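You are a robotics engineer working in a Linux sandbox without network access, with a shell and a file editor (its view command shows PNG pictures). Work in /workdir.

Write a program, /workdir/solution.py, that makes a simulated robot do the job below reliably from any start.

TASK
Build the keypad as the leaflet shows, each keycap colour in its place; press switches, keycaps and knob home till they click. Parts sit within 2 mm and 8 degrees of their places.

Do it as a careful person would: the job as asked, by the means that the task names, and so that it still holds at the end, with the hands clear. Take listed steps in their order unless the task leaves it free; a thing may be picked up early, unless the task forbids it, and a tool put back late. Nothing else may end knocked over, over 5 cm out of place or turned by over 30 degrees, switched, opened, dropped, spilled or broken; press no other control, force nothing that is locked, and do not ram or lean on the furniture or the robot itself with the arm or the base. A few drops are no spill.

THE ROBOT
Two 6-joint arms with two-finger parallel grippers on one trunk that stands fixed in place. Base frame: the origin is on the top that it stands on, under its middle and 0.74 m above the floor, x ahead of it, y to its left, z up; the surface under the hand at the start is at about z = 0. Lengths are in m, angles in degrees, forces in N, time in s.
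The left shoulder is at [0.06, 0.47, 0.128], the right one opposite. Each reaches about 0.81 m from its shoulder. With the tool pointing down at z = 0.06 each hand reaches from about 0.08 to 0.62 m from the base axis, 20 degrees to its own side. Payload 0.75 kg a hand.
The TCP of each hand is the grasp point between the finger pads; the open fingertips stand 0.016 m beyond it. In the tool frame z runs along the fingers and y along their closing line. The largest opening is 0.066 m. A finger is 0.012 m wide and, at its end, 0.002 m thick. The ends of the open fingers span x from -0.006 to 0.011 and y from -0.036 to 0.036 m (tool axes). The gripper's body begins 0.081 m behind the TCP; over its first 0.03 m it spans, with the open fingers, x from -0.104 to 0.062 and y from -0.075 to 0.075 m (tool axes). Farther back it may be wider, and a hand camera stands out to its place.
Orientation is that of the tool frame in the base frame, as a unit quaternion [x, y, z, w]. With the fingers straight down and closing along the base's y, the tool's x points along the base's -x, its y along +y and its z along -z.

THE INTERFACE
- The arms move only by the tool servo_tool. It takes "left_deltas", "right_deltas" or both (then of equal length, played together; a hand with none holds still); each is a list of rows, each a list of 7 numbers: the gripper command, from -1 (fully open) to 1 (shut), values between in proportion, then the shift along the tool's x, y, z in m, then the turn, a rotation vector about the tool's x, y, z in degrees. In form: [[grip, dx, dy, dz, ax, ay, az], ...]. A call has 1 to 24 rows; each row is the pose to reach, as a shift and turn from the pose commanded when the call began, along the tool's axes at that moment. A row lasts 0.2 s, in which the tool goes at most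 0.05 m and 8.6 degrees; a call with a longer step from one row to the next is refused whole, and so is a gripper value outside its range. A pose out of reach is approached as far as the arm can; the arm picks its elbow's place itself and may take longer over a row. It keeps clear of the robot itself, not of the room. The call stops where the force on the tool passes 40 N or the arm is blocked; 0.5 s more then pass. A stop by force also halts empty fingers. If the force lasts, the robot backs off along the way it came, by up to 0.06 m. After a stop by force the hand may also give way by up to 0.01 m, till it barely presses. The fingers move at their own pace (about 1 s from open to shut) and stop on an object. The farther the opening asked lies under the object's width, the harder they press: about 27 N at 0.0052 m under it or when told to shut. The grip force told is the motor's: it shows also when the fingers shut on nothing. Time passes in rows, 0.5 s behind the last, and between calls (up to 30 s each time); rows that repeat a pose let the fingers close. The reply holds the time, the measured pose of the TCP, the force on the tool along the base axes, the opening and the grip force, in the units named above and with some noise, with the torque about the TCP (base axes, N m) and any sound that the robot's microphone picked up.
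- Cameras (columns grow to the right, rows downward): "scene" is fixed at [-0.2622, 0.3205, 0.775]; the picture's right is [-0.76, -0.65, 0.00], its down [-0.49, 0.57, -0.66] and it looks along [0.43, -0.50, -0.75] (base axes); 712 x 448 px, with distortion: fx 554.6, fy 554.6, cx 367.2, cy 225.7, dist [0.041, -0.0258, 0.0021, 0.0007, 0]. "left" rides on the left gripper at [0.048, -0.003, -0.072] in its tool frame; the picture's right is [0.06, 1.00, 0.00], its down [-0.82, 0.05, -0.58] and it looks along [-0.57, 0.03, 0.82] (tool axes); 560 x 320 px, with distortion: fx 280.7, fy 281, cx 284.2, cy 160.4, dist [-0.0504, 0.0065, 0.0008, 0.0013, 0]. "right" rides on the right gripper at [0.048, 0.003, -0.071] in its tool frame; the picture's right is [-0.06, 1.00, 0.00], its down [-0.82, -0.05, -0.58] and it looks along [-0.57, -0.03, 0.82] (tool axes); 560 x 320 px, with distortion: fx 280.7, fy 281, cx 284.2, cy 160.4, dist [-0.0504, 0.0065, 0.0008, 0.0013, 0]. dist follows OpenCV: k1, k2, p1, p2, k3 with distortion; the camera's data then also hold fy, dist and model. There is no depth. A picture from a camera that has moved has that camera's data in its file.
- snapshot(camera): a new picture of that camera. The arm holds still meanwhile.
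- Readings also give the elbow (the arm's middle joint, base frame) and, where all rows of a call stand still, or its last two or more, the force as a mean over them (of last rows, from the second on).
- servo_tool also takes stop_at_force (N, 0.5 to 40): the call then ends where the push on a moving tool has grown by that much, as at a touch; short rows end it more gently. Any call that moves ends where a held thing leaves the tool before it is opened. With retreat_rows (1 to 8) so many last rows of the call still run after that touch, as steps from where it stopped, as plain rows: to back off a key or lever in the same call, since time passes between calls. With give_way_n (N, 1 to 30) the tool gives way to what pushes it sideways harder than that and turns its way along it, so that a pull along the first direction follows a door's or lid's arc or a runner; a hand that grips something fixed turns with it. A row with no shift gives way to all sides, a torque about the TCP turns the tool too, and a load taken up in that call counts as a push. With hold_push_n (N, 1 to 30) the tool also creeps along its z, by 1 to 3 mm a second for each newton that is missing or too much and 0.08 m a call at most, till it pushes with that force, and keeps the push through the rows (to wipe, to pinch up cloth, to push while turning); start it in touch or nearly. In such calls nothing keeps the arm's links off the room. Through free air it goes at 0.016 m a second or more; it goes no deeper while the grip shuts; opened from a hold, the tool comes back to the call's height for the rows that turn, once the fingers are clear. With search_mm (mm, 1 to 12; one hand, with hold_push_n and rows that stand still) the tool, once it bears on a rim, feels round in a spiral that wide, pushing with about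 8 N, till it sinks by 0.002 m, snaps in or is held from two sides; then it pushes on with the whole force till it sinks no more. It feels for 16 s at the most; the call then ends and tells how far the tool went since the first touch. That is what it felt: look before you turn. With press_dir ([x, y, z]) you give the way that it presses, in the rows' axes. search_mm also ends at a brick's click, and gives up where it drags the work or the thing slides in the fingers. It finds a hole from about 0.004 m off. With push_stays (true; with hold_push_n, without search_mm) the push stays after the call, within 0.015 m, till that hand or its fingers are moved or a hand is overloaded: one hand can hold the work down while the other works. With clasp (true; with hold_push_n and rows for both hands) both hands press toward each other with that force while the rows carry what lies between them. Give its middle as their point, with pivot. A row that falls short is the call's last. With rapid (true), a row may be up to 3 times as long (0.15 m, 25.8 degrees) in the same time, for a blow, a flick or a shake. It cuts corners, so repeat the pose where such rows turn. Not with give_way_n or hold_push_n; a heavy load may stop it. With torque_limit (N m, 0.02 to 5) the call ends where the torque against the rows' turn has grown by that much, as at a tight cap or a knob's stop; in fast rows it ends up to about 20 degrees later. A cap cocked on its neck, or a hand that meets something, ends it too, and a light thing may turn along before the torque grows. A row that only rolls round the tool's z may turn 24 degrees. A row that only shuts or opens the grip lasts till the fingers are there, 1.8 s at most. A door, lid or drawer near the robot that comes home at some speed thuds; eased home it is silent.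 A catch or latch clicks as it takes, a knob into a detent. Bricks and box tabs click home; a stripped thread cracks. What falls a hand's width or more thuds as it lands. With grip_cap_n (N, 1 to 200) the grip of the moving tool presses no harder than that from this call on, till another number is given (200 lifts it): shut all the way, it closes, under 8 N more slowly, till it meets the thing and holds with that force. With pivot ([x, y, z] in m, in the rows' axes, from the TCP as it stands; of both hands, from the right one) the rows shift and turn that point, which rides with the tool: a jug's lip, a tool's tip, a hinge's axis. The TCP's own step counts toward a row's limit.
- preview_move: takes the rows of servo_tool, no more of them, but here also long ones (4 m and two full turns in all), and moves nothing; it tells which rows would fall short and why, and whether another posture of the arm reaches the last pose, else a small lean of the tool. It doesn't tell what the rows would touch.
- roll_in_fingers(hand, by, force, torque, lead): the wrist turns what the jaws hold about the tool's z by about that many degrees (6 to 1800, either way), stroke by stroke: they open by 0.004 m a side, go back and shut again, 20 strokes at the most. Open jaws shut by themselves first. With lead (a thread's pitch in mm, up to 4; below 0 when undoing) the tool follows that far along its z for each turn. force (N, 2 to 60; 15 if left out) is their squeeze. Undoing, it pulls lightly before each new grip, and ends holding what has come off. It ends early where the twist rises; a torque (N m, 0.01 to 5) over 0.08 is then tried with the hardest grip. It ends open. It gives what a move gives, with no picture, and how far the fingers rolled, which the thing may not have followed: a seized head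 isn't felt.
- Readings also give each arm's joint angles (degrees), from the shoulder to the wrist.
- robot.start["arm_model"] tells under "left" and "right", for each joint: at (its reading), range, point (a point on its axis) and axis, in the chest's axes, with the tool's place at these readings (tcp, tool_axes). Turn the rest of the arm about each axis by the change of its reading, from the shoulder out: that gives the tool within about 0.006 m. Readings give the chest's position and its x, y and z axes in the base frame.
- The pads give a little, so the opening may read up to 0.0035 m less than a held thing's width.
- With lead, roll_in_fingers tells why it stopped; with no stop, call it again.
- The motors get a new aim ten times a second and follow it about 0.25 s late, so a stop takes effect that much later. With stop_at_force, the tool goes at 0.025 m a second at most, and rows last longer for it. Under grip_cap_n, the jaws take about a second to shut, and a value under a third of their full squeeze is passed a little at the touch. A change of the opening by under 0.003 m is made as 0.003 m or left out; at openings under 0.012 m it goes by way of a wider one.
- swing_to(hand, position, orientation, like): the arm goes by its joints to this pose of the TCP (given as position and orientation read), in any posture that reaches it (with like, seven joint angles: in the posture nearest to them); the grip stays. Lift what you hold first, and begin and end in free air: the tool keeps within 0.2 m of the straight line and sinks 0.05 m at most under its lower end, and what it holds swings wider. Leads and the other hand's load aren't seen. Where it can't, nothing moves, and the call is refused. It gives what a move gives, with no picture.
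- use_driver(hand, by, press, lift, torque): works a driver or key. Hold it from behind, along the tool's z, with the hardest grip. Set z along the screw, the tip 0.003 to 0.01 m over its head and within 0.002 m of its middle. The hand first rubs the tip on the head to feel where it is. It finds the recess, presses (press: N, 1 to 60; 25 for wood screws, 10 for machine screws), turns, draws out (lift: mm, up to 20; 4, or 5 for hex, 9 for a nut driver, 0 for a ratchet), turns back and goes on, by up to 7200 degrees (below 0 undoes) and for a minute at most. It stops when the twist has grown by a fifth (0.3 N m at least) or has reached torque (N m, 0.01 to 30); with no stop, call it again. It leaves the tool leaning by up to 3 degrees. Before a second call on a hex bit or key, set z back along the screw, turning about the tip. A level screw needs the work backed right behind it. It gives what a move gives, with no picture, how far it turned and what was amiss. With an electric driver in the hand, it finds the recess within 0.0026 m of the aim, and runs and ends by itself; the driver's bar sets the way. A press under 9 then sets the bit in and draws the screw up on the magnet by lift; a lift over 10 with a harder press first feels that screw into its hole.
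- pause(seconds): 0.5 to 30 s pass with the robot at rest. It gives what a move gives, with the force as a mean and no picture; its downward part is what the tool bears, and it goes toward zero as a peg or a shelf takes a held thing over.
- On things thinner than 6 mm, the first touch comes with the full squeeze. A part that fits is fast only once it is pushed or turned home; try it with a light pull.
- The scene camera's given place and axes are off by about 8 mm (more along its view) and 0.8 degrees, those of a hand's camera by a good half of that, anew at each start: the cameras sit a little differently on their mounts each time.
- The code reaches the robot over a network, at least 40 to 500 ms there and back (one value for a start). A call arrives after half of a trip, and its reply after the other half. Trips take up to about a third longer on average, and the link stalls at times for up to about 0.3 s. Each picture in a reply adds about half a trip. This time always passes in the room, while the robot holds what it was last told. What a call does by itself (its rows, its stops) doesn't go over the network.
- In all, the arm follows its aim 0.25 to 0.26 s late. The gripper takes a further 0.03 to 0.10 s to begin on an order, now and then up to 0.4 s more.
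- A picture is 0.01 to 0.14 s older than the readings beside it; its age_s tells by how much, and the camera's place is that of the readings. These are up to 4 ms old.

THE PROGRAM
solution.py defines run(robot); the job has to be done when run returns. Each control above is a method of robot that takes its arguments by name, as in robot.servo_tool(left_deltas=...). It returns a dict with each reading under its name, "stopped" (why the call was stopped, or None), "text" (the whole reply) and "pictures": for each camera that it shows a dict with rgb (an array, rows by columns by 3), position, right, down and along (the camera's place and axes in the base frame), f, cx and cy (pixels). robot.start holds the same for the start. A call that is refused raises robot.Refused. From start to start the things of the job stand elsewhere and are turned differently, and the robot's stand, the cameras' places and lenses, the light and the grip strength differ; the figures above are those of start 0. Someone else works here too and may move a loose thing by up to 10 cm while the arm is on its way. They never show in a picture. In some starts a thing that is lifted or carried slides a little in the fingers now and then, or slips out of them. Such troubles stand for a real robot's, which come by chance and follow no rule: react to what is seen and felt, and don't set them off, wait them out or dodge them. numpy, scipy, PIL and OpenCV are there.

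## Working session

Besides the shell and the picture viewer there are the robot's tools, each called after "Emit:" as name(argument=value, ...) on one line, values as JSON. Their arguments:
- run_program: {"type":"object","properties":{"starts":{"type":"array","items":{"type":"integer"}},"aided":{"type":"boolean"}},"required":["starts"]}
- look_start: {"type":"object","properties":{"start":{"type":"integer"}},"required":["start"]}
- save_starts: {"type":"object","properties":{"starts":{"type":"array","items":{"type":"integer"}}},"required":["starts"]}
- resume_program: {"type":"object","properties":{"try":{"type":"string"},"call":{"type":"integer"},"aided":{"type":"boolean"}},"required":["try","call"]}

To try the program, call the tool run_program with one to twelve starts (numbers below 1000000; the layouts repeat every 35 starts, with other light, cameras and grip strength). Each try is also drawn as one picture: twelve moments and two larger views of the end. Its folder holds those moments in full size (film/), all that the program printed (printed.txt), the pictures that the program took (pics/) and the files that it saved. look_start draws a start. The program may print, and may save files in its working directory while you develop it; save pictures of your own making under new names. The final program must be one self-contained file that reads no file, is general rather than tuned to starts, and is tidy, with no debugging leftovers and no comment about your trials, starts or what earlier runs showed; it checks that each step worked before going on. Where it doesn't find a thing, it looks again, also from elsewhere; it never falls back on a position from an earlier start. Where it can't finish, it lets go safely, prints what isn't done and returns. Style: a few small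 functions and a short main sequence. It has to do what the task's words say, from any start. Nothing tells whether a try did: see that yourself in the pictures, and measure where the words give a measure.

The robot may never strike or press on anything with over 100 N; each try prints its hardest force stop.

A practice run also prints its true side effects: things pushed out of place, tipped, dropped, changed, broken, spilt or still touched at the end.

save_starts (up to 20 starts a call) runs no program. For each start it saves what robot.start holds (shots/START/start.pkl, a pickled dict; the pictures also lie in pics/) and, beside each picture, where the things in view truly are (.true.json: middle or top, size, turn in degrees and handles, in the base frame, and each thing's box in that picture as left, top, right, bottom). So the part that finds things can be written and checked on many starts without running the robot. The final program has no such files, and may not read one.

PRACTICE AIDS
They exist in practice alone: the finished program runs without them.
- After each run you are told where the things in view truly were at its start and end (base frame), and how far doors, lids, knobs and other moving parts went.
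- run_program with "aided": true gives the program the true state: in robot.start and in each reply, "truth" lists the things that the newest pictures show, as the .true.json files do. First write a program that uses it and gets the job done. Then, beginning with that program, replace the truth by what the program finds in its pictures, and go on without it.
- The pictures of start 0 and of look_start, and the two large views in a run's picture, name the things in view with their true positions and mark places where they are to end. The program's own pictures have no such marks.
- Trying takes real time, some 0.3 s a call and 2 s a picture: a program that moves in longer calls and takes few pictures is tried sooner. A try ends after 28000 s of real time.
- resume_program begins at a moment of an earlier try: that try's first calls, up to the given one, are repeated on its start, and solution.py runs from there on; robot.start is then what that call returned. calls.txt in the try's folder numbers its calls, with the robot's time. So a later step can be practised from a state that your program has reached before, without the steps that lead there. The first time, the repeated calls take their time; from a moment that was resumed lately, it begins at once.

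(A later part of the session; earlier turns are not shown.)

Emit:
run_program(starts=[37,38,40,42,44,46,49,57,60,61])

```text
start 37: the program ran to its end; ended at 766 s after 561 calls; force stops 0; side effects: none; picture: runs/037_start37/film.png
truly, at the start (base frame, m): keypad case middle [0.276, -0.111, 0.016], turned -88.0 degrees; key switch middle [0.323, 0.001, 0.008], turned -96.0 degrees; red keycap middle [0.387, -0.133, 0.005], turned 122.0 degrees; key switch middle [0.37, -0.205, 0.008], turned 22.0 degrees; yellow keycap middle [0.213, -0.337, 0.005], turned -46.0 degrees; key switch middle [0.087, 0.009, 0.008], turned -48.0 degrees; green keycap middle [0.253, -0.015, 0.005], turned -22.0 degrees; key switch middle [0.135, -0.169, 0.008], turned 110.0 degrees; blue keycap middle [0.153, -0.108, 0.005], turned 126.0 degrees; key switch middle [0.396, -0.246, 0.008], turned 32.0 degrees; white keycap middle [0.402, -0.321, 0.005], turned 32.0 degrees; key switch middle [0.365, -0.065, 0.008], turned -38.0 degrees; purple keycap middle [0.16, -0.228, 0.005], turned -74.0 degrees; volume knob middle [0.23, 0.031, 0.008], turned 162.0 degrees; keypad leaflet middle [0.549, -0.244, 0.133], turned -86.0 degrees; blue timer module middle [0.283, 0.26, 0.006], turned -82.0 degrees
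truly, at the end (base frame, m): keypad case middle [0.274, -0.109, 0.016], turned -88.0 degrees; key switch middle [0.253, -0.064, 0.021], turned -87.0 degrees; red keycap middle [0.292, -0.062, 0.03], turned 93.0 degrees; key switch middle [0.295, -0.112, 0.021], turned 93.0 degrees; yellow keycap middle [0.294, -0.087, 0.03], turned 2.0 degrees; key switch middle [0.255, -0.114, 0.021], turned 2.0 degrees; green keycap middle [0.295, -0.112, 0.03], turned 3.0 degrees; key switch middle [0.292, -0.062, 0.021], turned -178.0 degrees; blue keycap middle [0.253, -0.064, 0.03], turned -177.0 degrees; key switch middle [0.254, -0.089, 0.021], turned 2.0 degrees; white keycap middle [0.254, -0.089, 0.03], turned -178.0 degrees; key switch middle [0.294, -0.087, 0.021], turned 2.0 degrees; purple keycap middle [0.255, -0.114, 0.03], turned -87.0 degrees; volume knob middle [0.266, -0.152, 0.029], turned 139.0 degrees; black sleeve middle [0.338, 0.28, 0.01], turned 90.0 degrees; brass thumb nut middle [0.395, 0.27, 0.007], turned -90.0 degrees
...............................................................................................................................................................................................................................................................................................................................................................................................................................................................................................................................................................................................................................................................................................................................................................................................................................................................................................................................................................................................................................................................................................................................................................................................................................................................................................................................................................................................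....................................................................................................................................................................................................................................................................................................................................................................................................................................................................................................................................................................................................................................................................................................................................................................................................................................................................................................................................................................................................................................................................................................................................................................................................

start 38: the program ran to its end; ended at 748 s after 504 calls; force stops 0; side effects: none; picture: runs/037_start38/film.png
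truly, at the start (base frame, m): keypad case middle [0.288, -0.032, 0.016], turned -32.0 degrees; red keycap middle [0.358, -0.349, 0.005], turned 13.0 degrees; key switch middle [0.079, -0.114, 0.008], turned 42.0 degrees; yellow keycap middle [0.291, -0.199, 0.005], turned 129.0 degrees; key switch middle [0.248, -0.283, 0.008], turned 41.0 degrees; green keycap middle [0.154, -0.197, 0.005], turned 1.0 degrees; key switch middle [0.397, -0.258, 0.008], turned 127.0 degrees; blue keycap middle [0.153, -0.298, 0.005], turned -11.0 degrees; key switch middle [0.256, 0.172, 0.008], turned 22.0 degrees; white keycap middle [0.296, -0.246, 0.005], turned 47.0 degrees; key switch middle [0.356, -0.209, 0.008], turned 135.0 degrees; purple keycap middle [0.161, -0.351, 0.005], turned 140.0 degrees; volume knob middle [0.069, -0.324, 0.008], turned -100.0 degrees; keypad leaflet middle [0.536, -0.204, 0.133], turned -94.0 degrees; blue timer module middle [0.283, 0.26, 0.006], turned -82.0 degrees; red power module middle [0.223, 0.26, 0.008], turned -96.0 degrees
truly, at the end (base frame, m): keypad case middle [0.288, -0.032, 0.016], turned -31.0 degrees; key switch middle [0.259, -0.039, 0.021], turned -31.0 degrees; red keycap middle [0.259, 0.009, 0.03], turned 59.0 degrees; yellow keycap middle [0.28, -0.004, 0.03], turned -121.0 degrees; key switch middle [0.28, -0.004, 0.021], turned 148.0 degrees; green keycap middle [0.301, -0.017, 0.03], turned 59.0 degrees; blue keycap middle [0.238, -0.026, 0.03], turned -31.0 degrees; key switch middle [0.238, -0.026, 0.021], turned 58.0 degrees; white keycap middle [0.259, -0.039, 0.03], turned 148.0 degrees; key switch middle [0.259, 0.009, 0.021], turned 149.0 degrees; purple keycap middle [0.281, -0.052, 0.03], turned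 -121.0 degrees; volume knob middle [0.318, -0.063, 0.029], turned -131.0 degrees; gold cover plate middle [0.373, 0.51, 0.014], turned -88.0 degrees; cover rest middle [0.373, 0.51, 0.006], turned -90.0 degrees; clock base middle [0.253, 0.51, 0.024], turned -90.0 degrees; black sleeve middle [0.338, 0.335, 0.01], turned 90.0 degrees
...............................................................................................................................................................................................................................................................................................................................................................................................................................................................................................................................................................................................................................................................................................................................................................................................................................................................................................................................................................................................................................................................................................................................................................................................................................................................................................................................................................................................................................................................................................................................................................................................................................................................................................................................................................................................................................................................................................................................................................................................................................................................................................................................................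....................................................................................................................................................................................................................................................................................................................................................................................................................................................

start 40: the program ran to its end; ended at 640 s after 498 calls; force stops 0; side effects: none; picture: runs/037_start40/film.png
truly, at the start (base frame, m): keypad case middle [0.25, -0.167, 0.016], turned 83.0 degrees; key switch middle [0.329, 0.013, 0.008], turned 25.0 degrees; red keycap middle [0.128, -0.349, 0.005], turned 149.0 degrees; key switch middle [0.158, -0.079, 0.008], turned -89.0 degrees; yellow keycap middle [0.333, -0.216, 0.005], turned 8.0 degrees; key switch middle [0.142, 0.059, 0.008], turned 22.0 degrees; green keycap middle [0.276, -0.326, 0.005], turned -9.0 degrees; key switch middle [0.429, -0.012, 0.008], turned -11.0 degrees; blue keycap middle [0.423, -0.27, 0.005], turned -100.0 degrees; key switch middle [0.353, -0.037, 0.008], turned -152.0 degrees; white keycap middle [0.333, -0.286, 0.005], turned -78.0 degrees; key switch middle [0.237, -0.066, 0.008], turned -178.0 degrees; purple keycap middle [0.204, -0.266, 0.005], turned -153.0 degrees; volume knob middle [0.367, -0.413, 0.008], turned 144.0 degrees; gold cover plate middle [0.373, 0.51, 0.014], turned -88.0 degrees; cover rest middle [0.373, 0.51, 0.006], turned -90.0 degrees
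truly, at the end (base frame, m): keypad case middle [0.194, -0.176, 0.016], turned 90.0 degrees; red keycap middle [0.174, -0.222, 0.03], turned -180.0 degrees; yellow keycap middle [0.174, -0.197, 0.03], turned 89.0 degrees; green keycap middle [0.174, -0.172, 0.03], turned 90.0 degrees; blue keycap middle [0.214, -0.222, 0.03], turned -90.0 degrees; white keycap middle [0.214, -0.197, 0.03], turned 0.0 degrees; purple keycap middle [0.214, -0.172, 0.03], turned 180.0 degrees; volume knob middle [0.204, -0.134, 0.029], turned -157.0 degrees; gold cover plate middle [0.373, 0.51, 0.014], turned -88.0 degrees; cover rest middle [0.373, 0.51, 0.006], turned -90.0 degrees; clock base middle [0.253, 0.51, 0.024], turned -90.0 degrees; black sleeve middle [0.338, 0.335, 0.01], turned 90.0 degrees; round buzzer middle [0.283, 0.335, 0.006], turned -90.0 degrees; brass thumb nut middle [0.395, 0.33, 0.007], turned -90.0 degrees; controller chip middle [0.223, 0.335, 0.004], turned -85.0 degrees; black sleeve middle [0.338, 0.28, 0.01], turned 90.0 degrees
.....................................................................................................................................................................................................................................................................................................................................................................................................................................................................................................................................................................................................................................................................................................................................................................................................................................................................................................................................................................................................................................................................................................................................................................................................................................................................................................................................................................................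..............................................................................................................................................................................................................................................................................................................................................................................................................................................................................................................................................................................................................................................................................................................................................................................................................................................................................................................................................................................................................................................................................................................................................................................................................

start 42: the program ran to its end; ended at 937 s after 759 calls; force stops 0; side effects: none; picture: runs/037_start42/film.png
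truly, at the start (base frame, m): keypad case middle [0.23, -0.033, 0.016], turned 24.0 degrees; key switch middle [0.344, -0.126, 0.008], turned 140.0 degrees; red keycap middle [0.048, -0.328, 0.005], turned -12.0 degrees; key switch middle [0.118, -0.073, 0.008], turned -127.0 degrees; yellow keycap middle [0.275, -0.219, 0.005], turned -88.0 degrees; key switch middle [0.25, -0.143, 0.008], turned 64.0 degrees; green keycap middle [0.327, -0.288, 0.005], turned 149.0 degrees; key switch middle [0.214, -0.251, 0.008], turned 41.0 degrees; blue keycap middle [0.293, -0.345, 0.005], turned -116.0 degrees; key switch middle [0.372, 0.088, 0.008], turned 148.0 degrees; white keycap middle [0.251, -0.337, 0.005], turned 169.0 degrees; key switch middle [0.244, 0.064, 0.008], turned 137.0 degrees; purple keycap middle [0.225, -0.436, 0.005], turned -151.0 degrees; volume knob middle [0.077, -0.204, 0.008], turned 108.0 degrees; clock leaflet middle [0.517, 0.51, 0.133], turned -90.0 degrees; brass thumb nut middle [0.345, 0.33, 0.007], turned -90.0 degrees
truly, at the end (base frame, m): keypad case middle [0.229, -0.034, 0.016], turned 25.0 degrees; key switch middle [0.196, -0.072, 0.021], turned -155.0 degrees; red keycap middle [0.179, -0.035, 0.03], turned 115.0 degrees; yellow keycap middle [0.202, -0.025, 0.03], turned -65.0 degrees; green keycap middle [0.224, -0.014, 0.03], turned 115.0 degrees; key switch middle [0.224, -0.014, 0.021], turned 25.0 degrees; blue keycap middle [0.196, -0.072, 0.03], turned -65.0 degrees; key switch middle [0.218, -0.061, 0.021], turned -155.0 degrees; white keycap middle [0.218, -0.061, 0.03], turned 115.0 degrees; key switch middle [0.202, -0.025, 0.021], turned 25.0 degrees; purple keycap middle [0.241, -0.051, 0.03], turned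 -154.0 degrees; volume knob middle [0.271, -0.026, 0.029], turned 163.0 degrees; clock leaflet middle [0.517, 0.51, 0.133], turned -90.0 degrees; brass thumb nut middle [0.345, 0.33, 0.007], turned -90.0 degrees; black sleeve middle [0.288, 0.335, 0.01], turned 90.0 degrees; black sleeve middle [0.288, 0.28, 0.01], turned 90.0 degrees
..............................................................................................................................................................................................................................................................................................................................................................................................................................................................................................................................................................................................................................................................................................................................................................................................................................................................................................................................................................................................................................................................................................................................................................................................................................................................................................................................................................................................................................................................................................................................................................................................................................................................................................................................................................................................................................................................................................................................................................................................................................................................................................................................................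.....................................................................................................................................................................................................................................................................................................................................................................................................................................................

start 44: the program ran to its end; ended at 665 s after 510 calls; force stops 0; side effects: none; picture: runs/037_start44/film.png
truly, at the start (base frame, m): keypad case middle [0.172, -0.239, 0.016], turned 81.0 degrees; key switch middle [0.439, 0.054, 0.008], turned -95.0 degrees; red keycap middle [0.295, -0.304, 0.005], turned -165.0 degrees; key switch middle [0.067, 0.113, 0.008], turned -126.0 degrees; yellow keycap middle [0.331, -0.275, 0.005], turned 0.0 degrees; key switch middle [0.197, -0.076, 0.008], turned 41.0 degrees; green keycap middle [0.312, -0.383, 0.005], turned 29.0 degrees; key switch middle [0.279, -0.203, 0.008], turned -158.0 degrees; blue keycap middle [0.399, -0.281, 0.005], turned -135.0 degrees; key switch middle [0.243, 0.026, 0.008], turned -18.0 degrees; white keycap middle [0.215, -0.438, 0.005], turned 62.0 degrees; key switch middle [0.362, -0.082, 0.008], turned 57.0 degrees; purple keycap middle [0.324, -0.232, 0.005], turned -172.0 degrees; volume knob middle [0.288, -0.119, 0.008], turned -14.0 degrees; clock leaflet middle [0.567, 0.51, 0.133], turned -90.0 degrees; gold cover plate middle [0.373, 0.51, 0.014], turned -88.0 degrees
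truly, at the end (base frame, m): keypad case middle [0.171, -0.24, 0.016], turned 81.0 degrees; red keycap middle [0.144, -0.282, 0.03], turned -99.0 degrees; key switch middle [0.192, -0.239, 0.021], turned -9.0 degrees; yellow keycap middle [0.148, -0.257, 0.03], turned 81.0 degrees; green keycap middle [0.152, -0.233, 0.03], turned 81.0 degrees; blue keycap middle [0.184, -0.288, 0.03], turned -99.0 degrees; white keycap middle [0.188, -0.264, 0.03], turned 171.0 degrees; purple keycap middle [0.192, -0.239, 0.03], turned -99.0 degrees; volume knob middle [0.188, -0.2, 0.029], turned -4.0 degrees; black sleeve middle [0.338, 0.335, 0.01], turned 90.0 degrees; brass thumb nut middle [0.395, 0.33, 0.007], turned -90.0 degrees; clock leaflet middle [0.567, 0.51, 0.133], turned -90.0 degrees; keypad leaflet middle [0.571, -0.154, 0.133], turned -89.0 degrees
........................................................................................................................................................................................................................................................................................................................................................................................................................................................................................................................................................................................................................................................................................................................................................................................................................................................................................................................................................................................................................................................................................................................................................................................................................................................................................................................................................................................................................................................................................................................................................................................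...........................................................................................................................................................................................................................................................................................................................................................................................................................................................................................................................................................................................................................................................................................................................................................................................................................................................................................................................................................................................................

start 46: the program ran to its end; ended at 786 s after 531 calls; force stops 0; side effects: none; picture: runs/037_start46/film.png
truly, at the start (base frame, m): keypad case middle [0.337, -0.03, 0.016], turned -98.0 degrees; key switch middle [0.161, -0.176, 0.008], turned -149.0 degrees; red keycap middle [0.234, -0.158, 0.005], turned 59.0 degrees; key switch middle [0.247, 0.139, 0.008], turned 72.0 degrees; yellow keycap middle [0.386, -0.203, 0.005], turned 138.0 degrees; key switch middle [0.215, 0.072, 0.008], turned 88.0 degrees; green keycap middle [0.18, -0.375, 0.005], turned -17.0 degrees; key switch middle [0.385, 0.123, 0.008], turned -78.0 degrees; blue keycap middle [0.174, -0.083, 0.005], turned 141.0 degrees; key switch middle [0.175, 0.07, 0.008], turned -137.0 degrees; white keycap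 middle [0.188, -0.219, 0.005], turned 62.0 degrees; key switch middle [0.249, 0.055, 0.008], turned -10.0 degrees; purple keycap middle [0.238, -0.338, 0.005], turned 160.0 degrees; volume knob middle [0.333, -0.281, 0.008], turned 2.0 degrees; brass thumb nut middle [0.395, 0.27, 0.007], turned -90.0 degrees; black sleeve middle [0.338, 0.28, 0.01], turned 90.0 degrees
truly, at the end (base frame, m): keypad case middle [0.336, -0.029, 0.016], turned -99.0 degrees; key switch middle [0.355, -0.036, 0.021], turned -99.0 degrees; red keycap middle [0.363, 0.013, 0.03], turned 81.0 degrees; key switch middle [0.323, 0.019, 0.021], turned -10.0 degrees; yellow keycap middle [0.359, -0.012, 0.03], turned 171.0 degrees; key switch middle [0.359, -0.012, 0.021], turned 80.0 degrees; green keycap middle [0.355, -0.036, 0.03], turned 171.0 degrees; key switch middle [0.319, -0.005, 0.021], turned -100.0 degrees; blue keycap middle [0.323, 0.019, 0.03], turned 170.0 degrees; key switch middle [0.315, -0.03, 0.021], turned -9.0 degrees; white keycap middle [0.319, -0.005, 0.03], turned 81.0 degrees; key switch middle [0.363, 0.013, 0.021], turned -10.0 degrees; purple keycap middle [0.315, -0.03, 0.03], turned 171.0 degrees; volume knob middle [0.319, -0.069, 0.029], turned 6.0 degrees; black sleeve middle [0.338, 0.28, 0.01], turned 90.0 degrees; brass thumb nut middle [0.395, 0.27, 0.007], turned -90.0 degrees
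................................................................................................................................................................................................................................................................................................................................................................................................................................................................................................................................................................................................................................................................................................................................................................................................................................................................................................................................................................................................................................................................................................................................................................................................................................................................................................................................................................................................................................................................................................................................................................................................................................................................................................................................................................................................................................................................................................................................................................................................................................................................................................................................................................................................................................................................................................................................................................................................................................................................................................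...................................................................................................

start 49: the program ran to its end; ended at 1038 s after 753 calls; force stops 0; side effects: none; picture: runs/037_start49/film.png
truly, at the start (base frame, m): keypad case middle [0.203, -0.093, 0.016], turned -88.0 degrees; key switch middle [0.255, 0.032, 0.008], turned -76.0 degrees; red keycap middle [0.345, -0.154, 0.005], turned 176.0 degrees; key switch middle [0.297, -0.235, 0.008], turned 56.0 degrees; yellow keycap middle [0.293, -0.013, 0.005], turned -123.0 degrees; key switch middle [0.176, 0.091, 0.008], turned 127.0 degrees; green keycap middle [0.269, -0.402, 0.005], turned -165.0 degrees; key switch middle [0.245, -0.269, 0.008], turned 5.0 degrees; blue keycap middle [0.188, -0.244, 0.005], turned 49.0 degrees; key switch middle [0.1, 0.039, 0.008], turned -134.0 degrees; white keycap middle [0.325, -0.088, 0.005], turned -134.0 degrees; key switch middle [0.085, -0.051, 0.008], turned 55.0 degrees; purple keycap middle [0.089, -0.106, 0.005], turned 157.0 degrees; volume knob middle [0.164, -0.311, 0.008], turned 5.0 degrees; blue timer module middle [0.233, 0.26, 0.006], turned -82.0 degrees; keypad leaflet middle [0.516, -0.219, 0.133], turned -93.0 degrees
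truly, at the end (base frame, m): keypad case middle [0.177, -0.062, 0.016], turned -109.0 degrees; red keycap middle [0.21, -0.025, 0.031], turned 161.0 degrees; key switch middle [0.194, -0.072, 0.021], turned 71.0 degrees; yellow keycap middle [0.202, -0.049, 0.03], turned -109.0 degrees; key switch middle [0.173, -0.012, 0.021], turned 160.0 degrees; green keycap middle [0.194, -0.072, 0.03], turned -109.0 degrees; blue keycap middle [0.173, -0.012, 0.03], turned -19.0 degrees; white keycap middle [0.165, -0.035, 0.03], turned 160.0 degrees; purple keycap middle [0.156, -0.059, 0.03], turned -109.0 degrees; volume knob middle [0.153, -0.098, 0.029], turned 8.0 degrees; gold cover plate middle [0.323, 0.51, 0.014], turned -88.0 degrees; cover rest middle [0.323, 0.51, 0.006], turned -90.0 degrees; clock leaflet middle [0.517, 0.51, 0.133], turned -90.0 degrees; brass thumb nut middle [0.345, 0.33, 0.007], turned -90.0 degrees; black sleeve middle [0.288, 0.335, 0.01], turned 90.0 degrees; clock base middle [0.203, 0.51, 0.024], turned -90.0 degrees
...................................................................................................................................................................................................................................................................................................................................................................................................................................................................................................................................................................................................................................................................................................................................................................................................................................................................................................................................................................................................................................................................................................................................................................................................................................................................................................................................................................................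................................................................................................................................................................................................................................................................................................................................................................................................................................................................................................................................................................................................................................................................................................................................................................................................................................................................................................................................................................................................................................................................................................................................................................................................................

start 57: the program ran to its end; ended at 1214 s after 781 calls; force stops 0; side effects: none; picture: runs/037_start57/film.png
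truly, at the start (base frame, m): keypad case middle [0.161, 0.005, 0.016], turned -161.0 degrees; key switch middle [0.1, 0.091, 0.008], turned -131.0 degrees; red keycap middle [0.287, -0.185, 0.005], turned 117.0 degrees; key switch middle [0.111, -0.141, 0.008], turned 149.0 degrees; yellow keycap middle [0.303, -0.24, 0.005], turned 29.0 degrees; key switch middle [0.211, 0.208, 0.008], turned 114.0 degrees; green keycap middle [0.227, -0.243, 0.005], turned 99.0 degrees; key switch middle [0.257, 0.17, 0.008], turned -50.0 degrees; blue keycap middle [0.24, -0.435, 0.005], turned -98.0 degrees; key switch middle [0.276, -0.072, 0.008], turned -166.0 degrees; white keycap middle [0.091, -0.353, 0.005], turned -46.0 degrees; key switch middle [0.368, 0.063, 0.008], turned -43.0 degrees; purple keycap middle [0.187, -0.409, 0.005], turned 121.0 degrees; volume knob middle [0.242, -0.481, 0.008], turned 165.0 degrees; clock leaflet middle [0.567, 0.51, 0.133], turned -90.0 degrees; gold cover plate middle [0.373, 0.51, 0.014], turned -88.0 degrees
truly, at the end (base frame, m): keypad case middle [0.161, 0.005, 0.016], turned -161.0 degrees; red keycap middle [0.211, 0.001, 0.03], turned -161.0 degrees; yellow keycap middle [0.188, -0.007, 0.03], turned 19.0 degrees; green keycap middle [0.164, -0.015, 0.03], turned 20.0 degrees; blue keycap middle [0.198, 0.039, 0.03], turned 20.0 degrees; white keycap middle [0.174, 0.031, 0.03], turned -70.0 degrees; purple keycap middle [0.151, 0.022, 0.03], turned 110.0 degrees; volume knob middle [0.118, 0.001, 0.029], turned 170.0 degrees; gold cover plate middle [0.373, 0.51, 0.014], turned -88.0 degrees; black sleeve middle [0.338, 0.335, 0.01], turned 90.0 degrees; round buzzer middle [0.283, 0.335, 0.006], turned -90.0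 degrees; brass thumb nut middle [0.395, 0.33, 0.007], turned -90.0 degrees; controller chip middle [0.223, 0.335, 0.004], turned -85.0 degrees; black sleeve middle [0.338, 0.28, 0.01], turned 90.0 degrees; brass thumb nut middle [0.395, 0.27, 0.007], turned -90.0 degrees; blue timer module middle [0.283, 0.26, 0.006], turned -82.0 degrees
..........................................................................................................................................................................................................................................................................................................................................................................................................................................................................................................................................................................................................................................................................................................................................................................................................................................................................................................................................................................................................................................................................................................................................................................................................................................................................................................................................................................................................................................................................................................................................................................................................................................................................................................................................................................................................................................................................................................................................................................................................................................................................................................................................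.........................................................................................................................................................................................................................................................................................................................................................................................................................................................

start 60: the program ran to its end; ended at 989 s after 629 calls; force stops 0; side effects: none; picture: runs/037_start60/film.png
truly, at the start (base frame, m): keypad case middle [0.065, -0.159, 0.016], turned -2.0 degrees; key switch middle [0.252, -0.147, 0.008], turned 112.0 degrees; red keycap middle [0.218, -0.395, 0.005], turned -171.0 degrees; key switch middle [0.138, 0.102, 0.008], turned -26.0 degrees; yellow keycap middle [0.317, -0.119, 0.005], turned 143.0 degrees; key switch middle [0.258, 0.074, 0.008], turned -48.0 degrees; green keycap middle [0.297, -0.257, 0.005], turned -124.0 degrees; key switch middle [0.167, -0.212, 0.008], turned 164.0 degrees; blue keycap middle [0.141, -0.284, 0.005], turned 152.0 degrees; key switch middle [0.228, -0.08, 0.008], turned 29.0 degrees; white keycap middle [0.074, -0.011, 0.005], turned -165.0 degrees; key switch middle [0.344, 0.059, 0.008], turned -111.0 degrees; purple keycap middle [0.367, -0.171, 0.005], turned -18.0 degrees; volume knob middle [0.227, -0.224, 0.008], turned 136.0 degrees; clock leaflet middle [0.517, 0.51, 0.133], turned -90.0 degrees; gold cover plate middle [0.323, 0.51, 0.014], turned -88.0 degrees
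truly, at the end (base frame, m): keypad case middle [0.067, -0.161, 0.016], turned 0.0 degrees; red keycap middle [0.022, -0.141, 0.03], turned 90.0 degrees; yellow keycap middle [0.047, -0.141, 0.03], turned 0.0 degrees; green keycap middle [0.072, -0.141, 0.03], turned 180.0 degrees; blue keycap middle [0.021, -0.181, 0.03], turned 90.0 degrees; white keycap middle [0.046, -0.181, 0.03], turned 180.0 degrees; purple keycap middle [0.071, -0.181, 0.03], turned 90.0 degrees; volume knob middle [0.109, -0.172, 0.029], turned 94.0 degrees; gold cover plate middle [0.323, 0.51, 0.014], turned -88.0 degrees; cover rest middle [0.323, 0.51, 0.006], turned -90.0 degrees; black sleeve middle [0.288, 0.335, 0.01], turned 90.0 degrees; brass thumb nut middle [0.345, 0.33, 0.007], turned -90.0 degrees; clock leaflet middle [0.517, 0.51, 0.133], turned -90.0 degrees; clock base middle [0.203, 0.51, 0.024], turned -90.0 degrees; round buzzer middle [0.233, 0.335, 0.006], turned -90.0 degrees; black sleeve middle [0.288, 0.28, 0.01], turned 90.0 degrees
.............................................................................................................................................................................................................................................................................................................................................................................................................................................................................................................................................................................................................................................................................................................................................................................................................................................................................................................................................................................................................................................................................................................................................................................................................................................................................................................................................................................................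......................................................................................................................................................................................................................................................................................................................................................................................................................................................................................................................................................................................................................................................................................................................................................................................................................................................................................................................................................................................................................................................................................................................................................................................................

start 61: the program ran to its end; ended at 723 s after 541 calls; force stops 0; side effects: none; picture: runs/037_start61/film.png
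truly, at the start (base frame, m): keypad case middle [0.307, -0.191, 0.016], turned -81.0 degrees; key switch middle [0.367, -0.385, 0.008], turned 22.0 degrees; red keycap middle [0.141, -0.252, 0.005], turned -141.0 degrees; key switch middle [0.393, -0.219, 0.008], turned -42.0 degrees; yellow keycap middle [0.381, 0.015, 0.005], turned 97.0 degrees; key switch middle [0.386, -0.131, 0.008], turned -153.0 degrees; green keycap middle [0.228, -0.126, 0.005], turned -42.0 degrees; key switch middle [0.267, -0.407, 0.008], turned -22.0 degrees; blue keycap middle [0.282, -0.314, 0.005], turned -61.0 degrees; key switch middle [0.306, 0.167, 0.008], turned 28.0 degrees; white keycap middle [0.256, -0.36, 0.005], turned -55.0 degrees; key switch middle [0.156, -0.162, 0.008], turned 1.0 degrees; purple keycap middle [0.464, -0.302, 0.005], turned 88.0 degrees; volume knob middle [0.185, -0.441, 0.008], turned -174.0 degrees; gold cover plate middle [0.423, 0.46, 0.014], turned -88.0 degrees; cover rest middle [0.423, 0.46, 0.006], turned -90.0 degrees
truly, at the end (base frame, m): keypad case middle [0.305, -0.19, 0.016], turned -81.0 degrees; key switch middle [0.326, -0.191, 0.021], turned 99.0 degrees; red keycap middle [0.317, -0.141, 0.03], turned -171.0 degrees; key switch middle [0.317, -0.141, 0.021], turned -80.0 degrees; yellow keycap middle [0.321, -0.166, 0.03], turned -81.0 degrees; green keycap middle [0.326, -0.191, 0.03], turned 8.0 degrees; key switch middle [0.278, -0.148, 0.021], turned 99.0 degrees; blue keycap middle [0.278, -0.148, 0.03], turned 10.0 degrees; key switch middle [0.286, -0.197, 0.021], turned -171.0 degrees; white keycap middle [0.282, -0.173, 0.03], turned 8.0 degrees; key switch middle [0.282, -0.173, 0.021], turned 9.0 degrees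; purple keycap middle [0.286, -0.197, 0.03], turned 100.0 degrees; volume knob middle [0.302, -0.233, 0.029], turned -137.0 degrees; clock base middle [0.303, 0.46, 0.024], turned -90.0 degrees; gold cover plate middle [0.423, 0.46, 0.014], turned -88.0 degrees; cover rest middle [0.423, 0.46, 0.006], turned -90.0 degrees
...........................................................................................................................................................................................................................................................................................................................................................................................................................................................................................................................................................................................................................................................................................................................................................................................................................................................................................................................................................................................................................................................................................................................................................................................................................................................................................................................................................................................................................................................................................................................................................................................................................................................................................................................................................................................................................................................................................................................................................................................................................................................................................................................................................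........................................................................................................................................................................................................................................................................................................................................................................................................................................
```

```bash
cd /workdir; python tools/sum.py 037 | cut -c1-1500; grep -v '^\.\.\.' runs/037_start49/printed.txt | awk '/PLAN red/{f=1} /PLAN yellow/{f=0} f' | cut -c1-200
```

```text
037_start37  oooo+++++++++++++ <65 swi0''''dp=1 <95 swi0''d''''dp=1 <134 swi0''dp=1 <161 swi0'''''d'dp=1 <200 swi0''dp=1 <227 swiL-29ooooo'''d''dp'T=0 <309 red0'''''dp=1 <346 yel0'''d''dp=1 <385 gre0''''''dp=1 <419 blu0'''dp=1 <449 whi0''dp=1 <478 pur0'''''dp=1 <512 kno0'''''dsp'T=0
037_start38  oooo+++++++++++++ <65 swi0''dp=1 <92 swi0'''dp=1 <121 swi0'''dp=1 <149 swiL0ooooo'''dp=1 <209 swiL0''dp=1 <236 swi-29'''d'dp=1 <281 red0''dp=1 <315 yel0'''dp=1 <344 gre0''dp=1 <371 blu-8'''dp=1 <400 whi0'''dp=1 <435 pur-15''''dsp=1 <473 kno-22'''dp=1
037_start40  xxxxxxxxxxxxxxxxxxxxxxxxxxxxxxxxooo++++++++++++++ <96 swi0''dp=1 <123 swi0''dp=1 <150 swi0'''''dp=1 <182 swi0'''dp=1 <210 swi-8'''dp=1 <252 swi-15''dsp'''dp=1 <301 red-15'''dp=1 <329 yel0''dp=1 <356 gre0''dp=1 <383 blu0''dp=1 <410 whi0'''d=1 <435 pur0'''dp=1 <463 kno0''''dp=1
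037_start42  oooo++++++++++++ <65 swi0''dp=1 <92 swi0' SLIPPED(switch [205.07@105)Se RESCUE(switch right@127)'SS+ <164 swi-8'''''dp=1 <197 swi0'''dp=1 <226 swi0''dp=1 <253 swiL0ooooo''d'dp=1 <318 swi-15''''dp=1eeeeeee RESCUE(red keycap@529)'+ <553 red0'''dp=1 <582 yel0 LOST(yellow keycap@588)+ <592 yel0''dp=1 <618 gre0''dp=1 <645 blu0''dp=1 <672 whi0''dp=1 <701 pur0''dp=1 <728 kno-15'''dp=1
037_start44  oooo+++++++++++++ <65 swi-8''dp=1 <91 swi0''dp=1 <117 swi0''dp=1 <143 swi0'''d=1 <168 swiL-8>ooooo' <218 swi0''dp=1 <248 swiL-35>' <270 swi0''''dp=1 <303 red-8''dp=1 <329 yel0''dp=1 <356 gre0'''dp=1 <385 blu0'''dp=1 <415 whi0''dp=1 <442 pur0''dp=1 <468 kno0''dsp'T=0
037_start46  oooo+++++++++++++ <65 swi0'''''dp=1 <98 swi0''''dp=1 <128 swi0'''''dp=1 <161 swiL0ooooo''''dp=1 <222 swiL0''dp=1 <248 swiL-8''''d''''''dp=1 <295 red0'''dp=1 <328 yel0''''dp=1 <375 gre-15'''dp=1 <405 blu0'''''dp=1 <440 whi0''''dp=1 <471 pur0'''dp=1 <500 kno0''dsp=1
037_start49  xxxxxxxxxxxxxxxxxxxxxxxxxxxxxxxxxxxxxxxxxxxxxxxxooo+++++++++++++ <108 swi-8''''d'dp=1 SLIDE(switch right@152)'ooo <179 swi0''d'''dp=1 <216 swi0''dp=1 <243 swiL-8ooooo'''''dp=1 <306 swiL-29'''d'd SLIPPED(switch [165.75@337)SSe RESCUE(switch left@362)'SS+ <392 swi-8''''''d'd''dp=1 <445 swi-29'''dp''T=0 <488 red0''d=1 <511 yel0'''dp=1 <542 gre0''''dp=1 <572 blu-8'''''dp=1 <605 whiL-22''dp=1 <650 pur-22>' <672 purL-29'''dp=1 <704 kno-8'''dsp''T=0
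037_start57  oooo++++++++++++ <65 swi0''''dp=1 <96 swiL0ooooo''''d'dp=1 <167 swiL-8'''dp=1 <196 swiL0'''dp=1 <224 swiL-15''''dp=1 <255 swi-8''''dp=1 <289 red0''dp=1 <316 yel0'''dp=1 <344 gre-8'''dsp=1 <374 blu0''''dp=1eeeeeeeeeeeeee RESCUE(white keycap@655)'+ <681 whi-8'''dp=1 <718 pur-8''sdp=1 <747 kno-15'''dsp=1
037_start60  oooo+++++++++++++ <65 swi43'''dp=1 <100 swi-29''dp=1 <127 swi-22 LOST(switch@141)+ <145 swi-22'''''''dp BLOCKED(@194)S'T=0 <225 swi-35''dp=1 <251 swi-29''' LOST(switch@269)+ <273 swi29''dp=1 <299 swi-22'''' LOST(switch@322)e RESCUE(switch right@336)''+ <369 swi-22'''''''dp=1 <409 red43''dsp=1 <443 yel-29''dp=1 <470 gre-22''dp=1 <497 blu-35''''dp=1 <527 whi-35'''dp=1 <555 pur-22'''dp=1 <584 kno-8''dsp''T=0
037_start61  oooo+++++++++++++ <65 swi0'''d=1 <90 swi0''d'dp=1 <124 swi0''dp=1 <151 swi0'''dp=1 <179 swi0''''''dp=1 <214 swiL-35ooooo'''d'''''d'd''dp'T=0 <310 red0'''dp=1 <342 yel-8'''dp=1 <378 gre0' SLIPPED(green keycap@396)S'T=0 <417 blu0''dp=1 <445 whi0''dp=1 <472 pur0''dp=1 <509 kno-15'''dp=1
 488  672.8 PLAN red keycap right 0.00 0.46 None 0.00
 491  677.8 confirm 0.96 [-2.5  -0.35  0.53] red keycap
 493  679.7 confirm 0.96 [-0.14 -0.27 -0.14] red keycap
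 495  683.4 line [-0.49 -0.98 -1.01]
 497  685.8 grasp [ 0.91 -0.01  0.17] rpy [-0.05 -0.02 -0.43] 16.80
 499  687.3 hold 0.93 [ 0.62 -0.11  0.01] rpy [ 0.03  0.68 -0.09] 16.80
 502  690.4 hold 0.92 [ 0.63 -0.13 -0.09] rpy [ 0.04  1.15 -0.09] 16.80
 502  690.4 case 0.79 213 [-0.35 -0.85 -0.5 ]
 504  692.5 hold 0.95 [ 0.59 -0.14 -0.12] rpy [ 0.05  1.5  -0.11] 16.20
 504  692.5 case 0.80 206 [-0.06 -0.07  0.04]
 506  696.0 line [-0.51 -0.   -0.8 ]
 508  698.6 hold 0.95 [ 0.57 -0.14 -0.13] rpy [ 0.06  1.61 -0.12] 16.20
 508  698.6 case 0.89 210 [ 0.1  -0.1  -0.05]
 508  698.6 down [ 0.34 -0.34 25.94] [0.8 2.9 1.6] 1 True
 511  702.8 SEATED red keycap 1
```

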